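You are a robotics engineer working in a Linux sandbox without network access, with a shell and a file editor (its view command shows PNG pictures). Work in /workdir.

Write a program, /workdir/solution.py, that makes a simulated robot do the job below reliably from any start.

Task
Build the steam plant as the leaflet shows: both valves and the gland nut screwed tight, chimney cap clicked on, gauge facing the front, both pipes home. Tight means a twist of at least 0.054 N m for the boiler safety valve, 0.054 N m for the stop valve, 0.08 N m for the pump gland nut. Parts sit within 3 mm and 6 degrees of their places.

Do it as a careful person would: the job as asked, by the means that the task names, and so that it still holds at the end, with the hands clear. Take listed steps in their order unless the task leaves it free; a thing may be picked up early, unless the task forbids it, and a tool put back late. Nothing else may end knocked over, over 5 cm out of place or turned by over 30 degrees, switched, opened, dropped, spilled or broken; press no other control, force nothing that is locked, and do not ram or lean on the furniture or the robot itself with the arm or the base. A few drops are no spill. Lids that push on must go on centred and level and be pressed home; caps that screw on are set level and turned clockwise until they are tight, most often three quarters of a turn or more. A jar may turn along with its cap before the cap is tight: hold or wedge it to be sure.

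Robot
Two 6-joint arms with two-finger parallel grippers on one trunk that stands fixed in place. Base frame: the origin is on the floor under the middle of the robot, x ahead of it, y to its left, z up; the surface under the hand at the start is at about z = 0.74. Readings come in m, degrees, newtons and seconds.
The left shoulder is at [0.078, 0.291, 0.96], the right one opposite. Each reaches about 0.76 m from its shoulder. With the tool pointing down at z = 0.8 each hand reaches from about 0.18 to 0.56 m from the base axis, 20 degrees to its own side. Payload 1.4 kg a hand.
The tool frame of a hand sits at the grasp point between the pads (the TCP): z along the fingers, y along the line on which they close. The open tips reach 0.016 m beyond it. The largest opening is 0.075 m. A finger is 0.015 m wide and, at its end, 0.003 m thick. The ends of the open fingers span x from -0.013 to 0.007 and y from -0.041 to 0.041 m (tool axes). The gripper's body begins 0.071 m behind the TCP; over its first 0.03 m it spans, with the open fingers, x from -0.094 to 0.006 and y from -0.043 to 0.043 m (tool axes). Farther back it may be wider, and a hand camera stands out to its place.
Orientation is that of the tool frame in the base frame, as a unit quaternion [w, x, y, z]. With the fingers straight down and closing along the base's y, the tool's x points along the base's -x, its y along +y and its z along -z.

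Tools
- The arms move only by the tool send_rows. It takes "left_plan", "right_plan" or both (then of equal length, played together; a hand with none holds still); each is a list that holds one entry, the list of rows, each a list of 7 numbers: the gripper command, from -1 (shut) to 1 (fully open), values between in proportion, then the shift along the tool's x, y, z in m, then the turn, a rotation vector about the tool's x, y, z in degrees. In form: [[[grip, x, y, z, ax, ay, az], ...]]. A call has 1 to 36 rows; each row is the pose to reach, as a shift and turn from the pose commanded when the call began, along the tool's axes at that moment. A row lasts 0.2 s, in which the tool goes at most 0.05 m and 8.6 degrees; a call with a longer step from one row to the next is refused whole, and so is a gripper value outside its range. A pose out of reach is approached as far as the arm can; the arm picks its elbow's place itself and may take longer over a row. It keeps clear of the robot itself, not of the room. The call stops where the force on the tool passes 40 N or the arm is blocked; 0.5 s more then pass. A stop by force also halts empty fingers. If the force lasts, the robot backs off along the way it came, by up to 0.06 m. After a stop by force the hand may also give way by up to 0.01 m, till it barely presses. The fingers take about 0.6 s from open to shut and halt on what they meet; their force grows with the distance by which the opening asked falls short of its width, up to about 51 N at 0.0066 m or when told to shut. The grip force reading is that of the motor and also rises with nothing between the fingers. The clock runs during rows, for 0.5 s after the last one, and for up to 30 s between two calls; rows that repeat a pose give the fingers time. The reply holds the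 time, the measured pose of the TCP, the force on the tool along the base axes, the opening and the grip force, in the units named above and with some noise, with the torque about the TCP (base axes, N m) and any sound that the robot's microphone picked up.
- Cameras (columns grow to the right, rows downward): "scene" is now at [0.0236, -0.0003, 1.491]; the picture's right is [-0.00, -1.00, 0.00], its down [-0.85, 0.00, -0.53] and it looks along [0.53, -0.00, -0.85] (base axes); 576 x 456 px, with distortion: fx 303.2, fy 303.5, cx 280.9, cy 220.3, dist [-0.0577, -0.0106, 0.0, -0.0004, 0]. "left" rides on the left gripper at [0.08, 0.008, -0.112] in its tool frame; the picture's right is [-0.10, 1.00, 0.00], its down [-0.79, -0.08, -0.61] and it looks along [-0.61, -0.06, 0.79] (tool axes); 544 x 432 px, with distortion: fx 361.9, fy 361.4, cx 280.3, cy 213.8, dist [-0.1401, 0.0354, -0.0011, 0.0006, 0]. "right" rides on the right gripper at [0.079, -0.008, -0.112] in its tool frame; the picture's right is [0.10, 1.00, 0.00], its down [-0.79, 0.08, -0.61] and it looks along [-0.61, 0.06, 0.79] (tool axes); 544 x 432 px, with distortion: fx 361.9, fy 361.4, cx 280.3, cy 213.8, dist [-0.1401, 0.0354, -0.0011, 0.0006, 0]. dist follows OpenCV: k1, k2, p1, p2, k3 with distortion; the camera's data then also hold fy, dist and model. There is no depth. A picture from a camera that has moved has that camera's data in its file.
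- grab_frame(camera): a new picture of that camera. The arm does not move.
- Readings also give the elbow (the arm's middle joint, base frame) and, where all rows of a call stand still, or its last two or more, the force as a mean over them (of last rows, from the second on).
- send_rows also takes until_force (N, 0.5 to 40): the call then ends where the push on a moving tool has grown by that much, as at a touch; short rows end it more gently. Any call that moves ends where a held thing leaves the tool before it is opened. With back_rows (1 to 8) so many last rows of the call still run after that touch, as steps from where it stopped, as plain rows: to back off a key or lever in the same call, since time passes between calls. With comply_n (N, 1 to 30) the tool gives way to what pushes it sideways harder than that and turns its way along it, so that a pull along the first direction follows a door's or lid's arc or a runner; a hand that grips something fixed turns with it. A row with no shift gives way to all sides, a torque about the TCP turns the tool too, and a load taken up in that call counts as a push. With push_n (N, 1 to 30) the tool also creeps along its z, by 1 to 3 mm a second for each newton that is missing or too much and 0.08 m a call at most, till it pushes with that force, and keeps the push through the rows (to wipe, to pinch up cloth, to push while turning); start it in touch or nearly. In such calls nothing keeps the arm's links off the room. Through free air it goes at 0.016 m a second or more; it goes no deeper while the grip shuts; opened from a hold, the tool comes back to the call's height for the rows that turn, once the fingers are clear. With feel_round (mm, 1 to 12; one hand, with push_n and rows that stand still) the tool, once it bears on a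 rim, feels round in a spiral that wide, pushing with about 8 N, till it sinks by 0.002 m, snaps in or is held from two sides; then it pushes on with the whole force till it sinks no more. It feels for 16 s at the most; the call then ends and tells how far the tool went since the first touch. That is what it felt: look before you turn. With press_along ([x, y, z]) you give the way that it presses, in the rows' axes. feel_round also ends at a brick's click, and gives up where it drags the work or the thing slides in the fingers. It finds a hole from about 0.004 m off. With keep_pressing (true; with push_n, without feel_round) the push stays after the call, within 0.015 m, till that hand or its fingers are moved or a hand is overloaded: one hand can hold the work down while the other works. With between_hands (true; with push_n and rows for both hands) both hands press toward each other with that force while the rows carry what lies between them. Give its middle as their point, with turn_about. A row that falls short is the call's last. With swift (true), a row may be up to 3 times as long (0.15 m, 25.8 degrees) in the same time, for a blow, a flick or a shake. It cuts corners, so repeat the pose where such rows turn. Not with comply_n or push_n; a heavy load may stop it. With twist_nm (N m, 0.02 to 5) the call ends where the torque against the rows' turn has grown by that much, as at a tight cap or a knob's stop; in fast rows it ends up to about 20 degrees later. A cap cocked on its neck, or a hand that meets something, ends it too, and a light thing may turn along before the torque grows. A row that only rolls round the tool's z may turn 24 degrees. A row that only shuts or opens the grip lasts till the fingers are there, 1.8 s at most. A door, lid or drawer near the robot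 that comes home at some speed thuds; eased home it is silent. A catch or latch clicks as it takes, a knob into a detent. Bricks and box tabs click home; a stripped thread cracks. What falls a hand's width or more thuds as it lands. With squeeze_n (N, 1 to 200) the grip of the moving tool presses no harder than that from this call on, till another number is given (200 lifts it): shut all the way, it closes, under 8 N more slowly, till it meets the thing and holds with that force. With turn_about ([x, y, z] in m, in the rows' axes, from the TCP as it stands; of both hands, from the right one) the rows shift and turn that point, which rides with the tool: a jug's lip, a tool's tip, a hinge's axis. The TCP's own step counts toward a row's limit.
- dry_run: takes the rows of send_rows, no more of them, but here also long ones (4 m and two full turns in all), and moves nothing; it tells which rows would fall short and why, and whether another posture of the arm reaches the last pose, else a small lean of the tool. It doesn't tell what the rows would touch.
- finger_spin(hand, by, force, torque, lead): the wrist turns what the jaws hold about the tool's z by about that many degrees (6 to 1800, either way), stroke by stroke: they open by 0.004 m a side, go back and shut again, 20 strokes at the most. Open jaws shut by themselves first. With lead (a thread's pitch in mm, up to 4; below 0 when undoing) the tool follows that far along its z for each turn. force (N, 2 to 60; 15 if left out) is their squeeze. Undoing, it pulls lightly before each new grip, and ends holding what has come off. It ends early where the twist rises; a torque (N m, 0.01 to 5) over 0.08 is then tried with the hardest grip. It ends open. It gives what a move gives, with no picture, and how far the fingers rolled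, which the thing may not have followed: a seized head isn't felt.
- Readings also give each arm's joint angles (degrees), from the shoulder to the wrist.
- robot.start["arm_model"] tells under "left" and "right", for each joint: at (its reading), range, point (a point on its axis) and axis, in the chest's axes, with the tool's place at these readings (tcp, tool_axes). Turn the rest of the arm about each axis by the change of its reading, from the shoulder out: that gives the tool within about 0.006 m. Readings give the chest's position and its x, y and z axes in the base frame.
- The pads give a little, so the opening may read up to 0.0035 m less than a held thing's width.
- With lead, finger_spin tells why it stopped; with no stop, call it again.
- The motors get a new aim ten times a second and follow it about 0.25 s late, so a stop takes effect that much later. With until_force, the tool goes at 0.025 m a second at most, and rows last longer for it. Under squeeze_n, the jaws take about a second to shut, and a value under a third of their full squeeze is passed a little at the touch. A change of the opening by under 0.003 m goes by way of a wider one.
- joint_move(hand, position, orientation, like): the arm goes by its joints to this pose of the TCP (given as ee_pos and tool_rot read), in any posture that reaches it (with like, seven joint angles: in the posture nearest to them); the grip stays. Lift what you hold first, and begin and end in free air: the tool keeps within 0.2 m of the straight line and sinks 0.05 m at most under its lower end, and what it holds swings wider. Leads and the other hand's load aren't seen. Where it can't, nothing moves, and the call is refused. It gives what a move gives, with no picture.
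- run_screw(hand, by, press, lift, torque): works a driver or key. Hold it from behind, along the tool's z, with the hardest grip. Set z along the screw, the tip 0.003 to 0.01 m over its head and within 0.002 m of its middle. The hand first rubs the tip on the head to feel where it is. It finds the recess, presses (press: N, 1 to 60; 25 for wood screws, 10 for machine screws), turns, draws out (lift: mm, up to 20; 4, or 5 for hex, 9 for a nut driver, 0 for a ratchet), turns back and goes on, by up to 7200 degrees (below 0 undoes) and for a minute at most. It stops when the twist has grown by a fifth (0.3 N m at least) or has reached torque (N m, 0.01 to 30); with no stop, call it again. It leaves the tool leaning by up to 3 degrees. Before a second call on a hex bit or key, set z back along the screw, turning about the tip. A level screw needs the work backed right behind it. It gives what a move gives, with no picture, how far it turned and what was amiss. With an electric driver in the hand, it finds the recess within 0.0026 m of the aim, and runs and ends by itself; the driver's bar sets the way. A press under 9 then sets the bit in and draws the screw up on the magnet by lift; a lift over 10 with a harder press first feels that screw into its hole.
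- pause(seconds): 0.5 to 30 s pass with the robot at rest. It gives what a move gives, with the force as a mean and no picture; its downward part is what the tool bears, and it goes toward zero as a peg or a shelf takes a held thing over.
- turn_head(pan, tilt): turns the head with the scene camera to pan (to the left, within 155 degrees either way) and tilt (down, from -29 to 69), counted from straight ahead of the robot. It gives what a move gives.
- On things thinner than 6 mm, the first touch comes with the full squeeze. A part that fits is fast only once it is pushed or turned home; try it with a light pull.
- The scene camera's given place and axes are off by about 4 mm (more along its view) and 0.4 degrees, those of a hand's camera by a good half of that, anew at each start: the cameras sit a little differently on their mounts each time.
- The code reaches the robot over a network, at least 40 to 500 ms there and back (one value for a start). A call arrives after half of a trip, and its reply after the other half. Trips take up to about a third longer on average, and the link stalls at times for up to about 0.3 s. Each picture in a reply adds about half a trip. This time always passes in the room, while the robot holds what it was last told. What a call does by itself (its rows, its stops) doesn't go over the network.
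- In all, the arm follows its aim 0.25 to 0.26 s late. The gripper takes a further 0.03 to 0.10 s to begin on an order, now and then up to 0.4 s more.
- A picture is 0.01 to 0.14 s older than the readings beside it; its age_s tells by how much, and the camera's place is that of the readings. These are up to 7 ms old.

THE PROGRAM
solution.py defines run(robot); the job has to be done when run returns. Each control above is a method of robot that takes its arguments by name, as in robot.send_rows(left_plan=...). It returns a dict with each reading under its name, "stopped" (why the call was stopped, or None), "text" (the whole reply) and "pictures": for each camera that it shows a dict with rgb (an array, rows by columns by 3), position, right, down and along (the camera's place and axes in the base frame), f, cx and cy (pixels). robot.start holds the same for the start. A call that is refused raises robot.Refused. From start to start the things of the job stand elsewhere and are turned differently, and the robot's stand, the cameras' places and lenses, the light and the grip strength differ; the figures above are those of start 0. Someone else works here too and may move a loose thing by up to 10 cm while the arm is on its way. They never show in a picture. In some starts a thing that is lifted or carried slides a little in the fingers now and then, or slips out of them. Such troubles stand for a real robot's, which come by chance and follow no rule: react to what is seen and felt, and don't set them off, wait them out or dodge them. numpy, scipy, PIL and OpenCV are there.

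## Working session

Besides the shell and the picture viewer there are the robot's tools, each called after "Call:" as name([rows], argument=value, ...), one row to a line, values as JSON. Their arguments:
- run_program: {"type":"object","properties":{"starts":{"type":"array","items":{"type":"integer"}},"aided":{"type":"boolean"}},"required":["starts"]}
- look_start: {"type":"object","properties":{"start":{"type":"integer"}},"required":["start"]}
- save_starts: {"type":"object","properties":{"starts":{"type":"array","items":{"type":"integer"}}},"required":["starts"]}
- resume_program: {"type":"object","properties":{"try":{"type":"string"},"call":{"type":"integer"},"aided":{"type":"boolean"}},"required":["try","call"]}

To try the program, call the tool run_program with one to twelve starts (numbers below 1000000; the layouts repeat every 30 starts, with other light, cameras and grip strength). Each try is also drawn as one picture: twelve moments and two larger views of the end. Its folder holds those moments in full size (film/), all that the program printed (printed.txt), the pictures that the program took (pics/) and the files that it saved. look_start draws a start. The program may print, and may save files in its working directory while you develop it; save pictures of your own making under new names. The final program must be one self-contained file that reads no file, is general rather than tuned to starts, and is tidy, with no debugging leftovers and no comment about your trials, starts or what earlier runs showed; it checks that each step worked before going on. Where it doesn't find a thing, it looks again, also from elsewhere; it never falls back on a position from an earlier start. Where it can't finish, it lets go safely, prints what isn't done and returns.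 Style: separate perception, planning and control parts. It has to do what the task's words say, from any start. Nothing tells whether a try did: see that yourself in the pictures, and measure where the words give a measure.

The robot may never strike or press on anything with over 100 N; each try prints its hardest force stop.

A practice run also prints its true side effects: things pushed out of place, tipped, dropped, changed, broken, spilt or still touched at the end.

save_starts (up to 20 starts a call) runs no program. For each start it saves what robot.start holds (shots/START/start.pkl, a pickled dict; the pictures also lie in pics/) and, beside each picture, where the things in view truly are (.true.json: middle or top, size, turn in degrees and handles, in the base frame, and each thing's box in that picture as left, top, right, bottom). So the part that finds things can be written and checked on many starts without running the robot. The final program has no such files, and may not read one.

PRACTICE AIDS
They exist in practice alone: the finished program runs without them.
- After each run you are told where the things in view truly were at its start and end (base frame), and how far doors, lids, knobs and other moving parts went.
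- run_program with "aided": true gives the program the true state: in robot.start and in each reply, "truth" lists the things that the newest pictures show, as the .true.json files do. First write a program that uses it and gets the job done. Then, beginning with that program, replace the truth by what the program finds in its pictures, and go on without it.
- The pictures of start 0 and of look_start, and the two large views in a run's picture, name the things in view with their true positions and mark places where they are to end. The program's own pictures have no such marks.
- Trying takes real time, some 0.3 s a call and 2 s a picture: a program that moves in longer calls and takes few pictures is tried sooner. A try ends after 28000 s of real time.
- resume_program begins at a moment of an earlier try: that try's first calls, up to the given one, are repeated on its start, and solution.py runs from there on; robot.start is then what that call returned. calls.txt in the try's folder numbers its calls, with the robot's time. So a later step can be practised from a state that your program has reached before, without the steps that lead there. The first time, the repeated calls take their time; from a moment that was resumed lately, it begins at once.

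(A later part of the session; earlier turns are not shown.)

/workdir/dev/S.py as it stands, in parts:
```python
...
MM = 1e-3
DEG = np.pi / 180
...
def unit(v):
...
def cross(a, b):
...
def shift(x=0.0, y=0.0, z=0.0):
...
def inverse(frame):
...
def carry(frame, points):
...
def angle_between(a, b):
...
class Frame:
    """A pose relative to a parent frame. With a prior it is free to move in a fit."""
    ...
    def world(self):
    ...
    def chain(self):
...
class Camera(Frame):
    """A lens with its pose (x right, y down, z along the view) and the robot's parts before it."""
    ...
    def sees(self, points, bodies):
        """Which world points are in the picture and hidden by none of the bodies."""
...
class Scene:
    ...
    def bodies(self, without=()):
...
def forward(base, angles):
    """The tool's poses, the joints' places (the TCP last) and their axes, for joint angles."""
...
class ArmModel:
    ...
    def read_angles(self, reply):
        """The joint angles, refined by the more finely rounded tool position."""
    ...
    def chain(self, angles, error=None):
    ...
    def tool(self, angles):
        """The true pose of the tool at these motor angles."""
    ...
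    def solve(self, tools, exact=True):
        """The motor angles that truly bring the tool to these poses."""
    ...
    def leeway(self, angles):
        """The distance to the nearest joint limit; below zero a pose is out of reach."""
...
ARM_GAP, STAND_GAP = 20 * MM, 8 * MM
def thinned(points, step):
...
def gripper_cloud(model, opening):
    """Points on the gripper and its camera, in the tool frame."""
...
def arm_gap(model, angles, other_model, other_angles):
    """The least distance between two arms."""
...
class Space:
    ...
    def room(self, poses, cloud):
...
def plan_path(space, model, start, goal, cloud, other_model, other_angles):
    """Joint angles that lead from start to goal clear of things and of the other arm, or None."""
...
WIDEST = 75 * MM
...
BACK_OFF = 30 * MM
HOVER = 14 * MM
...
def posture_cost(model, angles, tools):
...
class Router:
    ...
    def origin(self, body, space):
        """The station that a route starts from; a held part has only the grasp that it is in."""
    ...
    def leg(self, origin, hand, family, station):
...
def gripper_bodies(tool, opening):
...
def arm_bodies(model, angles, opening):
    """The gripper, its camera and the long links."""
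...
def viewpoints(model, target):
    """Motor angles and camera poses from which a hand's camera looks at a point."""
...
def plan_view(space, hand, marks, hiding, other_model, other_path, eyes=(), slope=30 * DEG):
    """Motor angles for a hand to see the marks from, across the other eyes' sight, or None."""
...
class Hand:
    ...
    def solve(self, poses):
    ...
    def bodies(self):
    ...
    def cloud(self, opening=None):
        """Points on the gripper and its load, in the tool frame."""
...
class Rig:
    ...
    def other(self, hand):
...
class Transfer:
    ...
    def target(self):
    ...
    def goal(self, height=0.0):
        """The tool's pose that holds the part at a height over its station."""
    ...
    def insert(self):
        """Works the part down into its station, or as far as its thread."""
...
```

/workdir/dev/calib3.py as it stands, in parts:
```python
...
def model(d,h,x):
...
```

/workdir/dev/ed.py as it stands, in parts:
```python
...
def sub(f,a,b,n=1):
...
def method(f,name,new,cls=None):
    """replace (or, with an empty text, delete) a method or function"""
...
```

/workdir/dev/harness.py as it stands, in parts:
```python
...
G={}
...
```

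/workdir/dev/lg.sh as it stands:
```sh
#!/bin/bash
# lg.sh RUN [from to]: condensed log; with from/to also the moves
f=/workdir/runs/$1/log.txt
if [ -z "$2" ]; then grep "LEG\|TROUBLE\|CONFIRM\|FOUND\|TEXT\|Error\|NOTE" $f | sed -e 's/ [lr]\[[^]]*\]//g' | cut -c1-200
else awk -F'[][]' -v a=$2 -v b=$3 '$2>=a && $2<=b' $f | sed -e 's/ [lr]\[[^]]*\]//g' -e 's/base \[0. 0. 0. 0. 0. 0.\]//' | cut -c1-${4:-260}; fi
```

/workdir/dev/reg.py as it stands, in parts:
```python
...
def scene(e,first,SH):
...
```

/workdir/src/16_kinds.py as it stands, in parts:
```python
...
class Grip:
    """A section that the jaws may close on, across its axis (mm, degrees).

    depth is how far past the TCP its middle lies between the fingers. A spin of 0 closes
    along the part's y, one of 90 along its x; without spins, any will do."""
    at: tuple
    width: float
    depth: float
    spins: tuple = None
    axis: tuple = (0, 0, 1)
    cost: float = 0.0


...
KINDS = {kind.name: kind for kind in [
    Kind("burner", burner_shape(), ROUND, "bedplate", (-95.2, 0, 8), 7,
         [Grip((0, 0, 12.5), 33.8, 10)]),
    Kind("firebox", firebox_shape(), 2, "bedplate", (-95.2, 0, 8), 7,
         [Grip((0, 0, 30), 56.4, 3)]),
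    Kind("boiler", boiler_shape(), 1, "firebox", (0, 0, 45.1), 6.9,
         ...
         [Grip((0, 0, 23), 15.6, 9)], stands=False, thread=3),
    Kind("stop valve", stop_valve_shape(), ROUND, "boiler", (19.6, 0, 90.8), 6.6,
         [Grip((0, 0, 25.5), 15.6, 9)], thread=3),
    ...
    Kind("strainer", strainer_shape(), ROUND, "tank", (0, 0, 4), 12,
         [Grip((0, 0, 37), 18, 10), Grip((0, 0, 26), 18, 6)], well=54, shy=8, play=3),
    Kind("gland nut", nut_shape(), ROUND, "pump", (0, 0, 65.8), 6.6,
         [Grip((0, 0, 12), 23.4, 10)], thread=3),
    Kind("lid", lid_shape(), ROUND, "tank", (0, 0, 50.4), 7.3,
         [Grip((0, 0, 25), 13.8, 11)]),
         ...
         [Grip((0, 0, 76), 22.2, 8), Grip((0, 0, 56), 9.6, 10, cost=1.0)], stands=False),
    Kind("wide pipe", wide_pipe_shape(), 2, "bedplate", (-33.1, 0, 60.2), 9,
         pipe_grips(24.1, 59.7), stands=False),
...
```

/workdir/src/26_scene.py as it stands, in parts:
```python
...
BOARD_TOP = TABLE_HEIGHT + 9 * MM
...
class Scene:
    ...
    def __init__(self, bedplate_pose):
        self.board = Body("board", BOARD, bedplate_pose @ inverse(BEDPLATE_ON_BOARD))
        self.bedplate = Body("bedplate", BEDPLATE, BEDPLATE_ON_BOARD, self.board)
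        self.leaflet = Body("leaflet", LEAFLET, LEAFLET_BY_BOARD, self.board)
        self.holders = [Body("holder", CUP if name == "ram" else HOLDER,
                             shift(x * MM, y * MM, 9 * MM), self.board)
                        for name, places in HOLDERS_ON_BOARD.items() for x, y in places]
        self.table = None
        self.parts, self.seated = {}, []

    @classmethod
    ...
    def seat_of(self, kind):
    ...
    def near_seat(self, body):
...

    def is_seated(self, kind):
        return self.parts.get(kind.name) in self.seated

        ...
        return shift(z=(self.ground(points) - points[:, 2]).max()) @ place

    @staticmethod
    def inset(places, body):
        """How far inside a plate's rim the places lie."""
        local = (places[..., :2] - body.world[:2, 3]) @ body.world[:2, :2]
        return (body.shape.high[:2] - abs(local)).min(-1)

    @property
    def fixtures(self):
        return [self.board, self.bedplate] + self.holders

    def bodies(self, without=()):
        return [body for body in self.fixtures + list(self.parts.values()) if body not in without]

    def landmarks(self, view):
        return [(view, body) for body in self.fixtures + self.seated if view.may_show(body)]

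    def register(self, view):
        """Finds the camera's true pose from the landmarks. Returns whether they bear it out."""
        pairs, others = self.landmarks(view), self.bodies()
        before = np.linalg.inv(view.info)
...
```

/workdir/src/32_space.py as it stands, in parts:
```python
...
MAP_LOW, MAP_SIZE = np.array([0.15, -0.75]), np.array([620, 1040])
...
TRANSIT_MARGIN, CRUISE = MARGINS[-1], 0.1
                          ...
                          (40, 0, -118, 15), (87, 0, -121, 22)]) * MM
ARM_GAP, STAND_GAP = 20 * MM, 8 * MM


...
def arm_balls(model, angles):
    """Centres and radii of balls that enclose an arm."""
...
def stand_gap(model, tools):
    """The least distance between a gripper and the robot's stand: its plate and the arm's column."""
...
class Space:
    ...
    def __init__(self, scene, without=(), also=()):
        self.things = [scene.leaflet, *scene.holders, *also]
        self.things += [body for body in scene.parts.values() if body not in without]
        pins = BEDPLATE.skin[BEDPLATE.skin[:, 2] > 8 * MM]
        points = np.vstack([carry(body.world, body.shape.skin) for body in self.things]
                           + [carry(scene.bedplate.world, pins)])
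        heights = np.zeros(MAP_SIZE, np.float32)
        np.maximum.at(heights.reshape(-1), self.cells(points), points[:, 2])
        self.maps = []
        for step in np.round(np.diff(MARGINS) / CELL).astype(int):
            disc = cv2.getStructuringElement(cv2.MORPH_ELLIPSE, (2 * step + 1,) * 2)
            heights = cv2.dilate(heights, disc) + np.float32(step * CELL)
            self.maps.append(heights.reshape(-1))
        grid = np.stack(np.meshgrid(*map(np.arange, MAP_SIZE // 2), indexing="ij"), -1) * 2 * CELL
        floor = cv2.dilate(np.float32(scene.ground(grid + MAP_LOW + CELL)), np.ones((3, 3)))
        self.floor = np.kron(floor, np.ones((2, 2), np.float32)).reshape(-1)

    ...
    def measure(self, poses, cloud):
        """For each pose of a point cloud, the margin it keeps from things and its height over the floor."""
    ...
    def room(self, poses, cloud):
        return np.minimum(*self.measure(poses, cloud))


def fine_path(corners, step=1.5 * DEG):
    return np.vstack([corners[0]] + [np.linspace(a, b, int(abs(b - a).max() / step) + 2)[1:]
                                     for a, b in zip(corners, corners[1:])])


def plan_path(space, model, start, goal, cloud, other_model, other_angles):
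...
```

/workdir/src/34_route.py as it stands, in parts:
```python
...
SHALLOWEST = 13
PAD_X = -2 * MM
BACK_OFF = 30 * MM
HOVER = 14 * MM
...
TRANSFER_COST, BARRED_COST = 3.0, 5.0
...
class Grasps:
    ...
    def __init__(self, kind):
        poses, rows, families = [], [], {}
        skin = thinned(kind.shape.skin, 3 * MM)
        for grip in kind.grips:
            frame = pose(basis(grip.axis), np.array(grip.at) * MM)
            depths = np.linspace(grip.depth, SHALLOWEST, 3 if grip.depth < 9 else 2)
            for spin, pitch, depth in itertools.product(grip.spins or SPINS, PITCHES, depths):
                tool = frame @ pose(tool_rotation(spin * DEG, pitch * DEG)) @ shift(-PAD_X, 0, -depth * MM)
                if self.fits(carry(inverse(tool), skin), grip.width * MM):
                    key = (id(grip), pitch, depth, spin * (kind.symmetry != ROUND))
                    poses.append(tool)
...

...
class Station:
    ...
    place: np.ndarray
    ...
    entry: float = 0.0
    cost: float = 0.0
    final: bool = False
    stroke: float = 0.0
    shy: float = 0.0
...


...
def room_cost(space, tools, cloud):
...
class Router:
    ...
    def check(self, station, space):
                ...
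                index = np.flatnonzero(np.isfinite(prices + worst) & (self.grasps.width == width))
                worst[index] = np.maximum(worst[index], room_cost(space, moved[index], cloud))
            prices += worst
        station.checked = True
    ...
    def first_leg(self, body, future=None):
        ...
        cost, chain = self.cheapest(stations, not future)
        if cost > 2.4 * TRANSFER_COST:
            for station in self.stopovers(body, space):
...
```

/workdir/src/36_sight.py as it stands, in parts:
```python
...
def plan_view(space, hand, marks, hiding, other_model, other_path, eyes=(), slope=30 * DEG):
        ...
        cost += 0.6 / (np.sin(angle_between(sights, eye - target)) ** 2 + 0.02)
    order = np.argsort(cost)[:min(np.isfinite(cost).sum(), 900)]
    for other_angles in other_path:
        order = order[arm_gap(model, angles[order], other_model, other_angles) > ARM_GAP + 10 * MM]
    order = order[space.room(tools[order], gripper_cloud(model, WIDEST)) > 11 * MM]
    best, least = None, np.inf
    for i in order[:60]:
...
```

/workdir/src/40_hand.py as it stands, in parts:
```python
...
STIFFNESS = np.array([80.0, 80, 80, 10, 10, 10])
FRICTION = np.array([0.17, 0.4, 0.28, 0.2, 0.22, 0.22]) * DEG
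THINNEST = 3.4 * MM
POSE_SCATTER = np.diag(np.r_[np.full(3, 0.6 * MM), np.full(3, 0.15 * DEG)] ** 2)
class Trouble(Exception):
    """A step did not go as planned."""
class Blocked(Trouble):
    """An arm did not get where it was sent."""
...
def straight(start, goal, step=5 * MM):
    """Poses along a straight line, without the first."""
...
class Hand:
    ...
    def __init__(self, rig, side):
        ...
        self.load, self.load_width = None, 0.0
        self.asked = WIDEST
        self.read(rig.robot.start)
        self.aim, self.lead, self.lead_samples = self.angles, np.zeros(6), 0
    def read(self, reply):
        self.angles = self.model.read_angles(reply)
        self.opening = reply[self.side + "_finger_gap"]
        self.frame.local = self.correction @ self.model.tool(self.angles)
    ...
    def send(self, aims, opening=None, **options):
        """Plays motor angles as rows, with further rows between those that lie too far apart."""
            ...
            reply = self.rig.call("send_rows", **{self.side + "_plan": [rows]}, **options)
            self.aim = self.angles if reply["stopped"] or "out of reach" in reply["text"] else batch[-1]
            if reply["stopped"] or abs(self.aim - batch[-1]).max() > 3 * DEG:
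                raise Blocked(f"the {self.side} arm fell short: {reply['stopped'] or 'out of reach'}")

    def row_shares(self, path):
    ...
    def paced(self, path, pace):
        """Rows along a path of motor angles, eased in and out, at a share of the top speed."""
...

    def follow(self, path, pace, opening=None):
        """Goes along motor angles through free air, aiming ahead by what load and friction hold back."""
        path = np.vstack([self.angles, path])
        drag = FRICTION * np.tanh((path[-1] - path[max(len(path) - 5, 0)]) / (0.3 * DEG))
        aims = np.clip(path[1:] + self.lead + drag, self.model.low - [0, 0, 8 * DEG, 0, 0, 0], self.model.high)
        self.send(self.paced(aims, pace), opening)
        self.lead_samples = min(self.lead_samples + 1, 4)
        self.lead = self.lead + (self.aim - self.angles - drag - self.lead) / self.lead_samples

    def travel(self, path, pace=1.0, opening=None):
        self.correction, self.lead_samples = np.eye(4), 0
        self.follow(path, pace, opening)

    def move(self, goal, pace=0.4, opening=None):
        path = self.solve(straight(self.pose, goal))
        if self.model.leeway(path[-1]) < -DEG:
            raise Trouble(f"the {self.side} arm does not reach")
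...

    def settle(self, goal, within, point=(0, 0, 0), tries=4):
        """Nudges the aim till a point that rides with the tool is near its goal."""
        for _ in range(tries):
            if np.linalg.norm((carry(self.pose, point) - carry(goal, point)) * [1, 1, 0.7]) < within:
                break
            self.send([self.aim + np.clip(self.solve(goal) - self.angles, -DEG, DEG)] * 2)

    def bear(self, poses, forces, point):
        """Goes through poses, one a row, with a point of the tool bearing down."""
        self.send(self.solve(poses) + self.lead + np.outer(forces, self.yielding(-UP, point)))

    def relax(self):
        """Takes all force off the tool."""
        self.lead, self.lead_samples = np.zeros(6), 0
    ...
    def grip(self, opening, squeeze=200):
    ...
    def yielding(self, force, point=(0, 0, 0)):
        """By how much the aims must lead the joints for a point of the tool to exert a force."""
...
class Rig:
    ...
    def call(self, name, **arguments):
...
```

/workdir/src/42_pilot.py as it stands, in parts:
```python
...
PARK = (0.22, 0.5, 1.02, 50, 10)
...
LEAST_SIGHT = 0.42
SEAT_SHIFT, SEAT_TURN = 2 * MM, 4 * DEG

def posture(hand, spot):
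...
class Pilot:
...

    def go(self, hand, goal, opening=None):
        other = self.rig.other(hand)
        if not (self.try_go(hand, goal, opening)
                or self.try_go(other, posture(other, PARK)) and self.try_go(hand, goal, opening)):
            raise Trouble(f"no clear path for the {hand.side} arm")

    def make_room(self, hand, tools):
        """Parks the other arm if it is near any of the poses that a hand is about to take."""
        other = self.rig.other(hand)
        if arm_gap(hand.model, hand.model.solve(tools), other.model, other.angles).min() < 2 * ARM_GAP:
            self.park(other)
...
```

```bash
cd /workdir/dev; grep -h "LEG" ../runs/023_start7/log.txt | cut -c1-110 | tail -12; grep -h "LEG" ../runs/023_start12/log.txt | cut -c1-110 | tail -6; grep -h "LEG pump" ../runs/023_start6/log.txt | cut -c1-110; cat > /tmp/t.py <<'E'
from harness import *
import pickle
def load(run,n): 
    B,k=pickle.load(open(f'../runs/{run}/m/ck{n}.pkl','rb')); return B,k['T']
def dbg(run,n):
    B,T=load(run,n); hand=T.hand; obs=B.rig.other(hand); G['dev']=None
    T.body.local=inverse(T.leg.put); T.body.parent=hand.frame; hand.load=T.body
    hover=T.goal(T.rim+HOVER)
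    tools=[hover,T.goal(),T.goal()@shift(z=-0.09),T.goal(0.06)@shift(z=-BACK_OFF)]
    path=hand.model.solve(np.array(tools)); hand.angles=hand.model.solve(shift(z=T.leg.origin.lift)@T.attempted); hand.frame.local=hand.model.tool(hand.angles)
    marks=carry(shift(z=T.rim+3*MM)@T.target,thinned(T.kind.shape.skin,8*MM))
    hiding=B.scene.bodies([T.body])+arm_bodies(hand.model,path[0],0.02)
    space=B.pilot.space(); model=obs.model; target=marks.mean(0)
    angles,tools=viewpoints(model,target)
    sights=(tools@model.mount)[:,:3,3]-target
    cost=(0.5*posture_cost(model,angles,tools)+12*np.linalg.norm(sights,axis=1)+((np.arcsin(unit(sights)[:,2])-30*DEG)/(25*DEG))**2+0.3*abs(angles-obs.angles).max(1))
    cost+=0.6/(np.sin(angle_between(sights,carry(hover,hand.model.mount[:3,3])-target))**2+0.02)
    for cap in 900,9999:
        order=np.argsort(cost)[:min(np.isfinite(cost).sum(),cap)]; n0=len(order); ns=[]
        for oa in [hand.angles,*path]:
            order=order[arm_gap(model,angles[order],hand.model,oa)>ARM_GAP+10*MM]; ns.append(len(order))
        order=order[space.room(tools[order],gripper_cloud(model,WIDEST))>11*MM]
        seen=[Camera(obs.optics,tools[i]@model.mount).sees(marks,hiding+gripper_bodies(Frame(tools[i]),WIDEST)).mean() for i in order[:200]]
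        print(run,n,T.kind.name,hand.side,target.round(2),n0,ns,len(order),'seen',np.round(np.sort(seen)[::-1][:5],2),'first good',[k for k,s in enumerate(seen) if s>.3][:3])
    g=plan_view(space,obs,marks,hiding,hand.model,[hand.angles,*path],[carry(hover,hand.model.mount[:3,3])])
    if g is not None: print(' goal',(g/DEG).round(),'from',(obs.angles/DEG).round(),'path',plan_path(space,model,obs.angles,g,obs.cloud(WIDEST),hand.model,hand.angles) is not None)
import sys
for a in sys.argv[1:]:
    r,n=a.split(':'); dbg('023_start'+r,int(n))
E
ls ../runs/023_start7/m/ck* | xargs -n1 basename | tr '\n' ' '
```

```text
[723] === LEG wide pipe left final pick 10@-100 put 11@-100 width 6 
[725] === LEG wide pipe left [0.33 0.01 0.75] pick 10@-100 put 11@-100 width 6 
[741] === LEG wide pipe left final pick 32@-19 put 31@-20 width 6 
[788] === LEG wide pipe left final pick 34@-15 put 34@-14 width 6 
[808] === LEG narrow pipe left final pick 15@-0 put 15@-0 width 6 
[844] === LEG narrow pipe left final pick 17@-8 put 17@-10 width 6 
[870] === LEG narrow pipe left [0.33 -0.08 0.75] pick 16@-15 put 16@-19 width 6 
[885] === LEG narrow pipe right final pick 10@88 put 10@90 width 6 
[910] === LEG narrow pipe right [0.33 -0.08 0.75] pick 10@70 put 4@-60 width 6 
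[936] === LEG narrow pipe right [0.33 -0.08 0.75] pick 2@-10 put 2@-18 width 6 
[962] === LEG narrow pipe right final pick 4@62 put 4@66 width 6 
[989] === LEG narrow pipe right final pick 5@76 put 5@75 width 6 
[579] === LEG lid right final pick 12@23 put 12@54 width 14 
[615] === LEG lid right final pick 11@54 put 11@-6 width 14 
[632] === LEG ram left final pick 44@-80 put 40@43 width 22 
[668] === LEG ram left final pick 41@45 put 40@46 width 22 
[686] === LEG wide pipe left final pick 10@-90 put 10@-91 width 6 
[712] === LEG narrow pipe left final pick 15@-1 put 15@-1 width 6 
[428] === LEG pump left [0.55 0.34 0.75] pick 51@-55 put 60@-0 width 13 
[456] === LEG pump right final pick 60@44 put 60@90 width 19 
ck1009.pkl ck120.pkl ck190.pkl ck260.pkl ck290.pkl ck318.pkl ck346.pkl ck375.pkl ck38.pkl ck388.pkl ck390.pkl ck392.pkl ck402.pkl ck433.pkl ck450.pkl ck454.pkl ck471.pkl ck541.pkl ck586.pkl ck622.pkl ck640.pkl ck65.pkl ck668.pkl ck684.pkl ck686.pkl ck723.pkl ck725.pkl ck741.pkl ck788.pkl ck808.pkl ck844.pkl ck870.pkl ck885.pkl ck910.pkl ck92.pkl ck936.pkl ck962.pkl ck989.pkl 
```

```bash
cd /workdir/dev; ./py /tmp/t.py 7:433 7:808 7:885 12:632 12:712 2>&1 | cut -c1-220; cat > /tmp/t2.py <<'E'
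from harness import *
import pickle
B,k=pickle.load(open('../runs/023_start6/m/ck428.pkl','rb')); T=k['T']; h=T.hand
pts=np.vstack([carry(b.world,b.shape.skin) for b in B.scene.parts.values() if b is not T.body]); names=sum([[b.name]*len(b.shape.skin) for b in B.scene.parts.values() if b is not T.body],[])
tree=cKDTree(pts)
for back in (0.09,0.06,0.03,0.02,0.01,0):
    q=h.model.solve(T.attempted@shift(z=-back)); _,pl,_=h.model.chain(q)
    for i in (2,3):
        s=np.linspace(0,1,11); P=pl[i]+np.outer(s,pl[i+1]-pl[i]); d,j=tree.query(P); m=d.argmin()
        print(back,'link',i,f'{d.min()*1e3:.0f}',s[m].round(1),names[j[m]],P[m].round(3),pts[j[m]].round(3),end=' | ')
    print((q/DEG).round())
E
./py /tmp/t2.py; bash lg.sh 023_start6 429 445 120
```

```text
023_start7 433 strainer right [ 0.47 -0.07  0.84] 900 [900, 150, 118, 106, 106] 34 seen [1.   0.98 0.98 0.98 0.98] first good [0, 1, 2]
023_start7 433 strainer right [ 0.47 -0.07  0.84] 1616 [1613, 429, 382, 337, 337] 217 seen [1. 1. 1. 1. 1.] first good [0, 1, 2]
 goal [ -37.   15.   67. -154.   -6.  -88.] from [-22.   2.  45. -85. -19. -18.] path True
023_start7 808 narrow pipe left [ 0.47 -0.02  0.85] 900 [13, 0, 0, 0, 0] 0 seen [] first good []
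023_start7 808 narrow pipe left [ 0.47 -0.02  0.85] 1834 [102, 72, 68, 66, 66] 66 seen [1. 1. 1. 1. 1.] first good [0, 1, 2]
023_start7 885 narrow pipe right [ 0.47 -0.02  0.85] 900 [185, 1, 0, 0, 0] 0 seen [] first good []
023_start7 885 narrow pipe right [ 0.47 -0.02  0.85] 1746 [651, 356, 347, 347, 346] 283 seen [1.   1.   1.   0.98 0.98] first good [0, 1, 2]
023_start12 632 ram left [0.47 0.05 0.89] 900 [700, 0, 0, 0, 0] 0 seen [] first good []
023_start12 632 ram left [0.47 0.05 0.89] 1530 [1224, 134, 116, 61, 61] 61 seen [0.97 0.97 0.97 0.96 0.94] first good [0, 1, 2]
023_start12 712 narrow pipe left [0.47 0.02 0.85] 900 [30, 0, 0, 0, 0] 0 seen [] first good []
023_start12 712 narrow pipe left [0.47 0.02 0.85] 1795 [166, 108, 103, 100, 100] 99 seen [1. 1. 1. 1. 1.] first good [0, 1, 2]
0.09 link 2 109 1.0 cap [0.5  0.2  1.05] [0.52 0.13 0.97] | 0.09 link 3 73 1.0 cap [0.55 0.18 1.  ] [0.52 0.13 0.97] | [-13.  48. -15. -77. -31. -17.]
0.06 link 2 82 1.0 cap [0.52 0.18 1.03] [0.52 0.13 0.97] | 0.06 link 3 58 0.9 cap [0.56 0.17 0.99] [0.53 0.12 0.97] | [-15.  53. -21. -78. -30. -15.]
0.03 link 2 57 1.0 cap [0.53 0.16 1.01] [0.52 0.13 0.97] | 0.03 link 3 46 0.5 cap [0.55 0.15 0.99] [0.53 0.12 0.97] | [-16.  60. -28. -77. -29. -14.]
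0.02 link 2 49 1.0 cap [0.53 0.16 1.01] [0.52 0.12 0.97] | 0.02 link 3 42 0.4 cap [0.55 0.15 0.99] [0.53 0.12 0.97] | [-17.  62. -31. -77. -29. -13.]
0.01 link 2 42 1.0 cap [0.54 0.15 1.  ] [0.52 0.12 0.97] | 0.01 link 3 38 0.3 cap [0.55 0.15 0.99] [0.53 0.12 0.97] | [-17.  64. -34. -76. -28. -13.]
0 link 2 36 1.0 cap [0.54 0.14 0.99] [0.53 0.12 0.97] | 0 link 3 35 0.2 cap [0.55 0.14 0.98] [0.53 0.12 0.97] | [-18.  67. -37. -75. -28. -13.]
[429] 30 l gap 25.5 F[-6. 2. -2.] tcp-part[-13. 17. 78.6] 
[430] sight pump q 1.10 moved [-0.3 0.5 0.4]
[431] 4 l gap 25.5 F[-3. 1. 1.] tcp-part[-15.7 19.9 16.7] 
[432] sight pump q 0.71 moved [0.9 0.1 0.2]
[433] 2 l gap 25.5 F[-3. 0. 2.] tcp-part[-10.9 12.7 12.5] 
[434] 2 l gap 25.5 F[-3. 1. 0.] tcp-part[0.2 4.4 15.] 
[435] TEXT ['the left forearm leant on something, up to 4 N'] 
[435] 2 l gap 25.5 F[1. 1. 0.] tcp-part[5. 1.1 16.2] 
[436] TEXT ['the left forearm leant on something, up to 6 N'] 
[436] 2 l gap 25.5 F[1. -0. 2.] tcp-part[6.6 -0. 15.7] 
[437] TEXT ['the left forearm leant on something, up to 8 N'] 
[437] 2 l gap 25.5 F[1. 0. 3.] tcp-part[5. 0.1 14.1] 
[438] TEXT ['the left forearm leant on something, up to 12 N'] 
[438] 2 l gap 25.5 F[3. 0. 4.] tcp-part[6.1 -0.6 15.] 
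[439] TEXT ['the left forearm leant on something, up to 13 N'] 
[439] 2 l gap 25.5 F[-1. 1. 5.] tcp-part[3.8 -0.2 12.2] 
[440] TEXT ['the left forearm leant on something, up to 13 N'] 
[440] 1 l gap 0.0 F[0. 1. 5.] tcp-part[3.5 -0.6 12.4] 
[440] TROUBLE the jaws missed the pump TRUE [0.68, 0.014, 0.776] yaw 44.0 tilt 0 z [0.74, 0.813] 
[440] END calls 440 pics 102 sim 753s real 751s waiting 672s cpu 48s 
[441] TEXT ['the left forearm leant on something, up to 13 N'] 
[441] 5 l gap 0.0 F[4. -1. -0.] tcp-part[5.7 0.5 17.5] 
[442] 1 l gap 25.2 F[1. -0. 1.] tcp-part[6.1 0.6 17.3] 
[443] 4 l gap 25.2 F[3. -0. 0.] tcp-part[-7.6 18.8 34.7] 
[444] 4 l gap 25.2 F[-2. -0. -1.] tcp-part[-7.9 19.2 95.8] 
[444] NOTE trouble: the jaws missed the pump 
[445] 7 r gap 75.1 F[-5. -2. -1.] 
```

```bash
cd /workdir/dev; cat > /tmp/e.py <<'E'
from ed import *
# ---- hand
f='40_hand.py'
sub(f,'''FRICTION = np.array([0.17, 0.4, 0.28, 0.2, 0.22, 0.22]) * DEG
''','''FRICTION = np.array([0.17, 0.45, 0.3, 0.23, 0.23, 0.23]) * DEG
NIMBLENESS = np.array([0.1, 0.01, 0.5, 1, 1, 0])
''')
sub(f,'''        self.asked = WIDEST
        self.read''','''        self.asked, self.astray = WIDEST, False
        self.read''')
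sub(f,'''        self.angles = self.model.read_angles(reply)
''','''        self.angles, self.readings = self.model.read_angles(reply), reply[self.side + "_joint angles"]
''')
sub(f,'''            self.aim = self.angles if reply["stopped"] or "out of reach" in reply["text"] else batch[-1]
            if reply["stopped"] or abs(self.aim - batch[-1]).max() > 3 * DEG:
                raise Blocked(f"the {self.side} arm fell short: {reply['stopped'] or 'out of reach'}")
''','''            self.aim = batch[-1]
            if reply["stopped"] or "out of reach" in reply["text"]:
                self.reset_aim()
            if reply["stopped"] or abs(self.aim - batch[-1]).max() > 3 * DEG:
                raise Blocked(f"the {self.side} arm fell short: {reply['stopped'] or 'out of reach'}")

    def reset_aim(self):
        """Aims the arm at where it is: rows count from the last aim, which a stop leaves unknown."""
        self.aim, self.astray = self.angles, True
        tool = forward(self.model.base, self.aim)[0]
        with contextlib.suppress(Trouble):
            self.rig.call("joint_move", hand=self.side, position=tool[:3, 3].tolist(), like=self.readings,
                          orientation=np.roll(Rotation.from_matrix(tool[:3, :3]).as_quat(), 1).tolist())
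            self.astray = False
''')
method(f,'follow','''
    def follow(self, path, pace, opening=None):
        """Goes along motor angles through free air, aiming ahead by what load and friction hold back."""
        path = np.vstack([self.angles, path])
        drag = FRICTION * np.tanh((path[-1] - path[max(len(path) - 5, 0)]) / (0.3 * DEG))
        aims = np.clip(path[1:] + self.lead + drag, self.model.low - [0, 0, 8 * DEG, 0, 0, 0], self.model.high)
        self.send(self.paced(aims, pace), opening)
        if self.load and self.asked == 0:
            self.lead_samples = min(self.lead_samples + 1, 4)
            self.lead = self.lead + (self.aim - self.angles - drag - self.lead) / self.lead_samples
''')
method(f,'travel','''
    def travel(self, path, pace=1.0, opening=None):
        if self.astray:
            self.reset_aim()
        self.correction, self.lead_samples = np.eye(4), 0
        self.follow(path, pace, opening)
''')
method(f,'move','''
    def reaches(self, goal):
        return self.model.leeway(self.solve(goal)) > -DEG

    def head_for(self, goal, pace=0.4):
        """Goes straight toward a pose, as far as the arm can."""
        self.follow(self.solve(straight(self.pose, goal)), pace)

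    def move(self, goal, pace=0.4):
        if not self.reaches(goal):
            raise Trouble(f"the {self.side} arm does not reach")
        self.head_for(goal, pace)
''')
method(f,'settle','''
    def settle(self, goal, within, point=(0, 0, 0), tries=4):
        """Nudges the joints of least friction till a point that rides with the tool is near its goal."""
        for _ in range(tries):
            miss = carry(goal, point) - carry(self.pose, point)
            if np.linalg.norm(miss * [1, 1, 0.7]) < within:
                break
            levers = self.levers(point)
            step = NIMBLENESS * (levers @ np.linalg.solve(levers.T * NIMBLENESS @ levers + 1e-4 * np.eye(3), miss))
            strain = (self.aim - self.angles - self.lead).clip(-FRICTION, FRICTION)
            slack = (np.sign(step) * FRICTION - strain) * np.tanh(abs(step) / (0.1 * DEG))
            self.send([self.aim + step.clip(-1.5 * DEG, 1.5 * DEG) + 0.8 * slack] * 2)
''')
sub(f,"np.outer(forces, self.yielding(-UP, point)))","np.outer(forces, self.levers(point) @ -UP / STIFFNESS))")
method(f,'yielding','''
    def levers(self, point):
        """How a point that rides with the tool moves as each joint turns."""
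        tool, places, axes = forward(self.model.base, self.angles)
        return cross(axes, carry(tool, point) - places[:-1])
''')
# ---- space
f='32_space.py'
sub(f,'''ARM_GAP, STAND_GAP = 20 * MM, 8 * MM
''','''FOREARM_BALLS = slice(4, 9)
ARM_GAP, STAND_GAP = 30 * MM, 8 * MM
''')
sub(f,'''        heights = np.zeros(MAP_SIZE, np.float32)
''','''        self.tall = cKDTree(thinned(points[points[:, 2] > BOARD_TOP + 40 * MM], 6 * MM))
        heights = np.zeros(MAP_SIZE, np.float32)
''')
sub(f,'''        return np.minimum(*self.measure(poses, cloud))
''','''        return np.minimum(*self.measure(poses, cloud))

    def forearm_gap(self, model, angles):
        """The least distance between an arm's forearm or wrist and the tall things."""
        centres, radii = arm_balls(model, angles)
        apart = self.tall.query(centres[..., FOREARM_BALLS, :], distance_upper_bound=0.12)[0]
        return (apart - radii[FOREARM_BALLS]).min(-1)
''')
method(f,'plan_path','''
def plan_path(space, model, start, goal, cloud, other_model, other_angles, berth=1.0):
    """Joint angles that lead from start to goal clear of things and of the other arm, or None.

    The margins grow with the distance from either end, up to the share berth of the usual ones."""
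    ends = np.array([start, goal])
    end_tools = model.tool(ends)
    end_room, end_height = (np.maximum(value, 0) - MM for value in space.measure(end_tools, cloud))
    least_gap = min(ARM_GAP, arm_gap(model, ends, other_model, other_angles).min() - 5 * MM)
    least_stand_gap = min(STAND_GAP, stand_gap(model, end_tools).min() - 3 * MM)
    least_forearm_gap = min(10 * MM, space.forearm_gap(model, ends).min() - 3 * MM)

    def clear(corners):
        path = fine_path(corners)
        tools = model.tool(path)
        apart = tools[:, None, :3, 3] - end_tools[:, :3, 3]
        away = np.linalg.norm(apart, axis=2) + 0.1 * abs(path[:, None] - ends).max(2) - 0.02
        aside = np.linalg.norm(apart[..., :2], axis=2) - 0.04
        room, height = space.measure(tools, cloud)
        return ((room >= berth * (end_room + 0.2 * away.clip(0)).min(1).clip(max=TRANSIT_MARGIN - MM)).all()
                and (height > berth * (end_height * 0.7 + 0.6 * aside.clip(0)).min(1).clip(max=CRUISE)).all()
                and stand_gap(model, tools).min() > least_stand_gap
                and space.forearm_gap(model, path).min() > least_forearm_gap
                and arm_gap(model, path, other_model, other_angles).min() > least_gap)

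    def raised(angles, tool):
        """The arm lifted straight up, or by its shoulder, and drawn in by its elbow."""
        options = [model.solve(shift(z=up) @ tool) for up in (0.03, 0.07, 0.12)]
        options += [angles + np.array([0, -up - pull, pull, -0.3 * pull, 0, 0]) * DEG
                    for up, pull in ((5, 0), (10, 0), (18, 0), (28, 0), (8, 15), (15, 25), (25, 30))]
        return [via for via in options if model.leeway(via) > DEG and clear([angles, via])] + [angles]

    routes = [[start, a, b, goal] for a, b in itertools.product(*map(raised, ends, end_tools))]
    routes.sort(key=lambda route: abs(np.diff(route, axis=0)[:, :4]).max(1).sum())
    for route in routes:
        if clear(route[1:3]):
            return fine_path(route)
    rng = np.random.default_rng(0)
    for _ in range(150):
        route = list(routes[rng.integers(len(routes))])
        route.insert(2, ends.mean(0) + rng.normal([0, -25, 10, 0, 0, 0], 20) * DEG)
        if model.leeway(route[2]) > DEG and clear(route[1:4]):
            return fine_path(route)
    return None
''')
# ---- sight
f='36_sight.py'
sub(f,"np.argsort(cost)[:min(np.isfinite(cost).sum(), 900)]","np.argsort(cost)[:np.isfinite(cost).sum()]")
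sub(f,'''    order = order[space.room(tools[order], gripper_cloud(model, WIDEST)) > 11 * MM]
''','''    order = order[space.forearm_gap(model, angles[order]) > 15 * MM][:900]
    order = order[space.room(tools[order], gripper_cloud(model, WIDEST)) > 11 * MM]
''')
# ---- route
f='34_route.py'
sub(f,"PAD_X = -2 * MM\n","")
sub(f,"shift(-PAD_X, 0, -depth * MM)","shift(-grip.front * MM, 0, -depth * MM)")
sub(f,'''                worst[index] = np.maximum(worst[index], room_cost(space, moved[index], cloud))
''','''                gap = space.forearm_gap(hand.model, hand.model.solve(moved[index], exact=False))
                cost = room_cost(space, moved[index], cloud) + np.where(gap > 0, gap < 10 * MM, np.inf)
                worst[index] = np.maximum(worst[index], cost)
''')
sub(f,"        if cost > 2.4 * TRANSFER_COST:","        if cost > 2.4 * TRANSFER_COST and not self.scene.is_captive(body):")
f='16_kinds.py'
sub(f,'''    depth is how far past the TCP its middle lies between the fingers. A spin of 0 closes
    along the part's y, one of 90 along its x; without spins, any will do."""''','''    Its middle lies at front along the tool's x and at depth along its z. A spin of 0 closes
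    along the part's y, one of 90 along its x; without spins, any will do."""''')
sub(f,'''    cost: float = 0.0
''','''    cost: float = 0.0
    front: float = -2.0
''')
sub(f,"(19.6, 0, 90.8), 6.6,","(19.6, 0, 89.9), 7.2,")
sub(f,"(0, 0, 50.4), 7.3,","(0, 0, 51.3), 6.9,")
sub(f,"(-33.1, 0, 60.2), 9,","(-33.1, 0, 61), 8.7,")
sub(f,"[Grip((0, 0, 37), 18, 10), Grip((0, 0, 26), 18, 6)], well=54","[Grip((0, 0, 37), 18, 10), Grip((0, 0, 37), 18, 12, cost=1.0, front=2), Grip((0, 0, 26), 18, 6)],\n         well=54")
sub(f,'''    @property
    def twins(self):''','''    @property
    def is_fastener(self):
        return self.clicks or self.thread > 0

    @property
    def twins(self):''')
# ---- scene
f='26_scene.py'
sub(f,"self.parts, self.seated = {}, []\n","self.parts, self.seated, self.fastened = {}, [], set()\n")
sub(f,'''    def is_seated(self, kind):''','''    def is_captive(self, body):
        """Whether a part may have caught on its thread or catch, and must not be lifted."""
        kind = KINDS[body.name]
        height = (body.world - self.seat_of(kind))[2, 3]
        return (kind.is_fastener and body.parent is None and self.near_seat(body)
                and height < (kind.entry - 1.5) * MM and body.world[2, 2] > 0.99)

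    def is_seated(self, kind):''')
# ---- pilot
f='42_pilot.py'
sub(f,"SEAT_SHIFT, SEAT_TURN = 2 * MM, 4 * DEG","SEAT_SHIFT, SEAT_TURN = 2.3 * MM, 4 * DEG")
method(f,'try_go','''
    def try_go(self, hand, goal, opening=None, berth=1.0):
        other = self.rig.other(hand)
        if arm_gap(hand.model, goal, other.model, other.angles) < ARM_GAP / 2:
            return False
        path = plan_path(self.space(), hand.model, hand.angles, goal, hand.cloud(opening),
                         other.model, other.angles, berth)
        if path is None:
            return False
        try:
            hand.travel(path, np.sqrt(berth) * (0.7 if hand.load else 1.0), opening)
        except Blocked:
            return False
        return True
''')
method(f,'go','''
    def go(self, hand, goal, opening=None):
        """Gets to a posture, if need be with the other arm parked and by a narrow way."""
        other = self.rig.other(hand)
        if not self.try_go(hand, goal, opening):
            self.try_go(other, posture(other, PARK))
            if not any(self.try_go(hand, goal, opening, berth) for berth in (1.0, 0.55, 0.28)):
                raise Trouble(f"no clear path for the {hand.side} arm")
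''')
sub(f,"other.angles).min() < 2 * ARM_GAP:","other.angles).min() < 1.5 * ARM_GAP:")
E
./py /tmp/e.py; cat ../src/28_search.py
```

```text
# =============================================================================
# Perception: finding the parts
# =============================================================================

VOXEL, LAYER, LAYERS = 4 * MM, 5 * MM, 18
LEAST_QUALITY, SURE_QUALITY = 0.55, 0.75


def shown_share(view, body, others):
    points = carry(body.world, body.shape.skin[::len(body.shape.skin) // 16])
    return view.sees(points, others).mean() if view.may_show(body) else 0.0


def best_views(views, body, others, count):
    """Views that show the body large and from different sides."""
    sights = np.array([view.world[:3, 3] - body.middle for view in views])
    worth = np.array([shown_share(view, body, others) * view.focal[0] for view in views])
    worth, chosen = worth / np.linalg.norm(sights, axis=1), []
    while len(chosen) < count and worth.max() > 0:
        chosen.append(views[worth.argmax()])
        worth *= np.minimum(angle_between(sights, sights[worth.argmax()]) / (40 * DEG), 1) ** 0.5
        worth[views.index(chosen[-1])] = 0
    return chosen


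def neighbours(body, bodies, reach=0.12):
    return [other for other in bodies if other.name != body.name
            and np.linalg.norm(other.middle - body.middle) < reach + other.shape.radius < 0.3]


def edge_support(outlines):
    outlines = list(outlines)
    return sum(o.support() * len(o) for o in outlines) / (sum(map(len, outlines)) + 10)


def loosen_on_floor(scene, body, distance, angle):
    """Rests a body on the ground and frees it to slide, turn and roll; over a step it may also lean."""
    level = np.ptp(scene.ground(carry(body.world, body.shape.hull))) < MM
    upright = level and body.local[2, 2] > np.cos(8 * DEG) and not scene.holder_under(body.local[:3, 3])
    if upright:
        body.local = pose(align(body.local[:3, 2], UP) @ body.local[:3, :3], body.local[:3, 3])
    body.local = scene.set_down(body.shape, body.local)
    axis, lean = body.local[:3, 2], 0.7 * DEG if upright else 2 * DEG if level else angle
    info = information([distance, distance, MM if level else 2 * MM], 1.0)
    info[3:, 3:] = np.linalg.inv(angle ** 2 * (np.outer(UP, UP) + np.outer(axis, axis)) + lean ** 2 * np.eye(3))
    body.loosen_about(body.middle, info)


class Judge:
    """Fits resting parts to registered views and rates the outcome by edges and colours."""

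    def __init__(self, scene, views):
        self.scene, self.views = scene, views
        self.evidence = {view: colour_evidence(view, scene) for view in views}

    def colour_match(self, body, views, others):
        """The mean evidence over what the views show of a body."""
        shape, world = body.shape, body.world
        sample = slice(None, None, len(shape.skin) // 200 + 1)
        normals = shape.skin_normal[sample] @ world[:3, :3].T
        points = carry(world, shape.skin[sample]) + 0.4 * MM * normals
        total, weights = 0.0, 1e-9
        for view in views:
            sight = view.world[:3, 3] - points
            weight = dot(normals, unit(sight)) / np.linalg.norm(sight, axis=1)
            index = np.flatnonzero(weight > 0)
            index = index[view.sees(points[index], others + [body])]
            u, v = np.int32(view.project(points[index]).T + 0.5)
            total += self.evidence[view][v, u, shape.material[sample][index]] @ weight[index]
            weights += weight[index].sum()
        return total / weights / ODDS_SCALE

    def rate(self, body, outlines, others):
        gap = abs(self.scene.set_down(body.shape, body.local) - body.local)[2, 3]
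        colours = self.colour_match(body, [outline.view for outline in outlines], others)
        body.quality = (edge_support(outlines) + 0.15 * colours - 0.02 * max(gap / MM - 2, 0)
                        + 0.04 * np.clip(body.local[2, 2] * 2, -1, 1))

    def try_pose(self, kind, place, views, others, stages, rated=None):
        """Fits a part from a first pose; the body's quality tells how good it looks in the first views."""
        body = Body(kind.name, kind.shape, place)
        for spreads in stages:
            loosen_on_floor(self.scene, body, 6 * MM, 15 * DEG)
            outlines, _ = fit([(view, body) for view in views], [body], others, spreads, rounds=3)
        self.rate(body, list(outlines.values())[:rated], others)
        return body

    def follow(self, body):
        """The part as the first view shows it, at or near the pose that it was last seen in."""
        others, trials = neighbours(body, self.scene.bodies()), []
        for step in np.r_[0, 9 * MM * np.exp(2j * np.pi * np.arange(6) / 6)]:
            trials.append(self.try_pose(KINDS[body.name], shift(step.real, step.imag) @ body.local,
                                        self.views, others, [(5, 2.5), (1.5, 1, 0.7)], rated=1))
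            if trials[0].quality > 0.75:
                break
        best = by_quality(trials)[0]
        return best if best.quality > trials[0].quality + 0.08 else trials[0]

    def variants(self, kind, place):
        """Poses that are easily mistaken for this one: spun, end for end, or leaning off the board."""
        middle = carry(place, kind.shape.middle)
        spins = np.arange(0, 360 / kind.symmetry, 30) * DEG if kind.symmetry else [0]
        ends = [place] if place[2, 2] > 0.8 else [
            place, turn(UP if place[2, 2] > -0.8 else X_AXIS, np.pi, middle) @ place]
        places = [end @ turn(UP, spin) for end in ends for spin in spins]
        inset = [self.scene.inset(middle + step * MM, self.scene.board) for step in np.eye(3)]
        if abs(inset[2]) < kind.shape.radius and place[2, 2] > 0.8:
            level = turn(unit(cross(place[:3, 2], UP)), angle_between(place[:3, 2], UP), middle) @ place
            steepest = np.arctan2(18 * MM, np.ptp(kind.shape.hull[:, 1]))
            hinge = cross(unit(np.subtract(inset, inset[2])), UP)
            places += [turn(hinge, share * steepest, middle) @ level for share in (0, 0.5, 0.9)]
        return places

    def best_of(self, kind, places):
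        """The best-looking body from first poses at one site, or None if the site is hidden."""
        probe = Body(kind.name, kind.shape, places[0])
        others = neighbours(probe, self.scene.bodies())
        views = best_views(self.views, probe, others, 4)
        if not views or max(shown_share(view, probe, others) for view in views) < 0.4:
            return None
        rough = lambda starts: by_quality(
            self.try_pose(kind, place, views[:2], others, [(5, 2.5)]) for place in starts)
        firsts = rough(places)
        seconds = by_quality(rough(self.variants(kind, firsts[0].local)) + firsts[1:])
        return by_quality(self.try_pose(kind, body.local, views, others, [(3, 1.5), (1, 0.7)])
                          for body in seconds[:3])[0]


def by_quality(bodies):
    return sorted((body for body in bodies if body), key=lambda body: -body.quality)


class Finder(Judge):
    """Searches a patch of the table for parts."""

    def __init__(self, scene, views, low, high):
        super().__init__(scene, views)
        self.grid = np.stack(np.meshgrid(*map(np.arange, low, high, [VOXEL] * 2), indexing="ij"), -1)
        self.floor = scene.ground(self.grid, ramp=30 * MM)
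        self.volume = self.gather_volume()
        behind = carry(inverse(scene.leaflet.world), np.dstack([self.grid, self.floor]))
        self.taken = (behind[..., 1] > -5 * MM) & (abs(behind[..., 0]) < LEAFLET.high[0])
        self.taken |= scene.off_table(self.grid) > 10 * MM

    def gather_volume(self):
        """The views' mean evidence, by material, layer above the floor and place."""
        known = self.scene.holders + list(self.scene.parts.values())
        masks = {view: open_pixels(view, known) * self.scene.table_pixels(view) for view in self.views}
        volume = np.zeros((len(PART_MATERIALS), LAYERS) + self.floor.shape, np.float32)
        for layer in range(LAYERS):
            points = np.dstack([self.grid, self.floor + (layer + 0.5) * LAYER]).reshape(-1, 3)
            total, weights = np.full((len(points), len(volume)), -0.5, np.float32), np.full(len(points), 0.5)
            for view in self.views:
                local = carry(inverse(view.world), points)
                index = np.flatnonzero(abs(local[:, :2]).max(1) < local[:, 2])
                pixels = view.pixels(local[index])
                inside = view.contains(pixels)
                index, (u, v) = index[inside], np.int32(pixels[inside].T + 0.5)
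                weight = masks[view][v, u] * np.minimum(0.3 / local[index, 2], 1)
                total[index] += self.evidence[view][v, u] * np.float32(weight[:, None] / ODDS_SCALE)
                weights[index] += weight
            volume[:, layer] = (total.T / weights).reshape((-1,) + self.floor.shape)
        return volume

    def exclude(self, body):
        """Keeps other parts out of the room that a body takes up."""
        points = carry(body.world, body.shape.skin)
        mask = np.zeros(self.floor.shape, np.uint8)
        cells = np.int32((points[:, :2] - self.grid[0, 0]) / VOXEL + 0.5)
        cv2.fillConvexPoly(mask, cv2.convexHull(cells[:, ::-1].copy()), 1)
        self.volume[:, :, mask > 0] = np.minimum(self.volume[:, :, mask > 0], -1)

    def colour_scores(self, shape, place):
        """The evidence for a part in this attitude at every place of the grid; all its materials count."""
        shown = np.flatnonzero(shape.skin_normal @ place[2, :3] > -0.5)
        sample = np.random.default_rng(0).choice(shown, 90)
        points, materials = carry(place, shape.skin[sample]), shape.material[sample]
        weights = np.bincount(materials)[materials] ** -0.7
        layers = np.int32(points[:, 2] / LAYER).clip(0, LAYERS - 1)
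        cells, pad = np.int32(np.round(points[:, :2] / VOXEL)), 20
        rows, columns = self.floor.shape
        score = np.zeros((rows + 2 * pad, columns + 2 * pad), np.float32)
        for material, layer, (i, j), weight in zip(materials, layers, pad - cells, weights / weights.sum()):
            score[i:i + rows, j:j + columns] += (self.volume[material, layer] + 2) * np.float32(weight)
        return score[pad:-pad, pad:-pad] - 2

    def sites(self, kind):
        """Likely poses of a part, grouped by place, the best first."""
        attitudes = [place for rest in resting_poses(kind) for place in turned_poses(kind, rest, 20 * DEG)]
        found = []
        for place in attitudes:
            score = self.colour_scores(kind.shape, place) - 9 * self.taken + 0.15 * place[2, 2]
            for _ in range(8):
                i, j = np.unravel_index(score.argmax(), score.shape)
                found.append((score[i, j], shift(*self.grid[i, j], self.floor[i, j]) @ place))
                score[max(i - 6, 0):i + 7, max(j - 6, 0):j + 7] = -9
        sites = []
        for score, place in sorted(found, key=lambda entry: -entry[0]):
            middle = carry(place, kind.shape.middle)
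            site = next((site for site in sites if np.linalg.norm(site[0] - middle) < 25 * MM), None)
            if site is None and score > -1.2:
                sites.append((middle, [place]))
            elif site is not None and len(site[1]) < 8:
                site[1].append(place)
        return [places for _, places in sites[:16]]

    def find(self, kind):
        """The best-looking pose of a part, or None if nothing looks like it."""
        sites = self.sites(kind)
        if kind.name in HOLDERS_ON_BOARD:
            sites.insert(1, [self.scene.in_holder(kind.name)])
        found = []
        for count, places in enumerate(sites, 1):
            found = by_quality(found + [self.best_of(kind, places)])
            if found and found[0].quality > max(1.05 - 0.07 * count, SURE_QUALITY):
                break
        return found[0] if found and found[0].quality > LEAST_QUALITY else None
```

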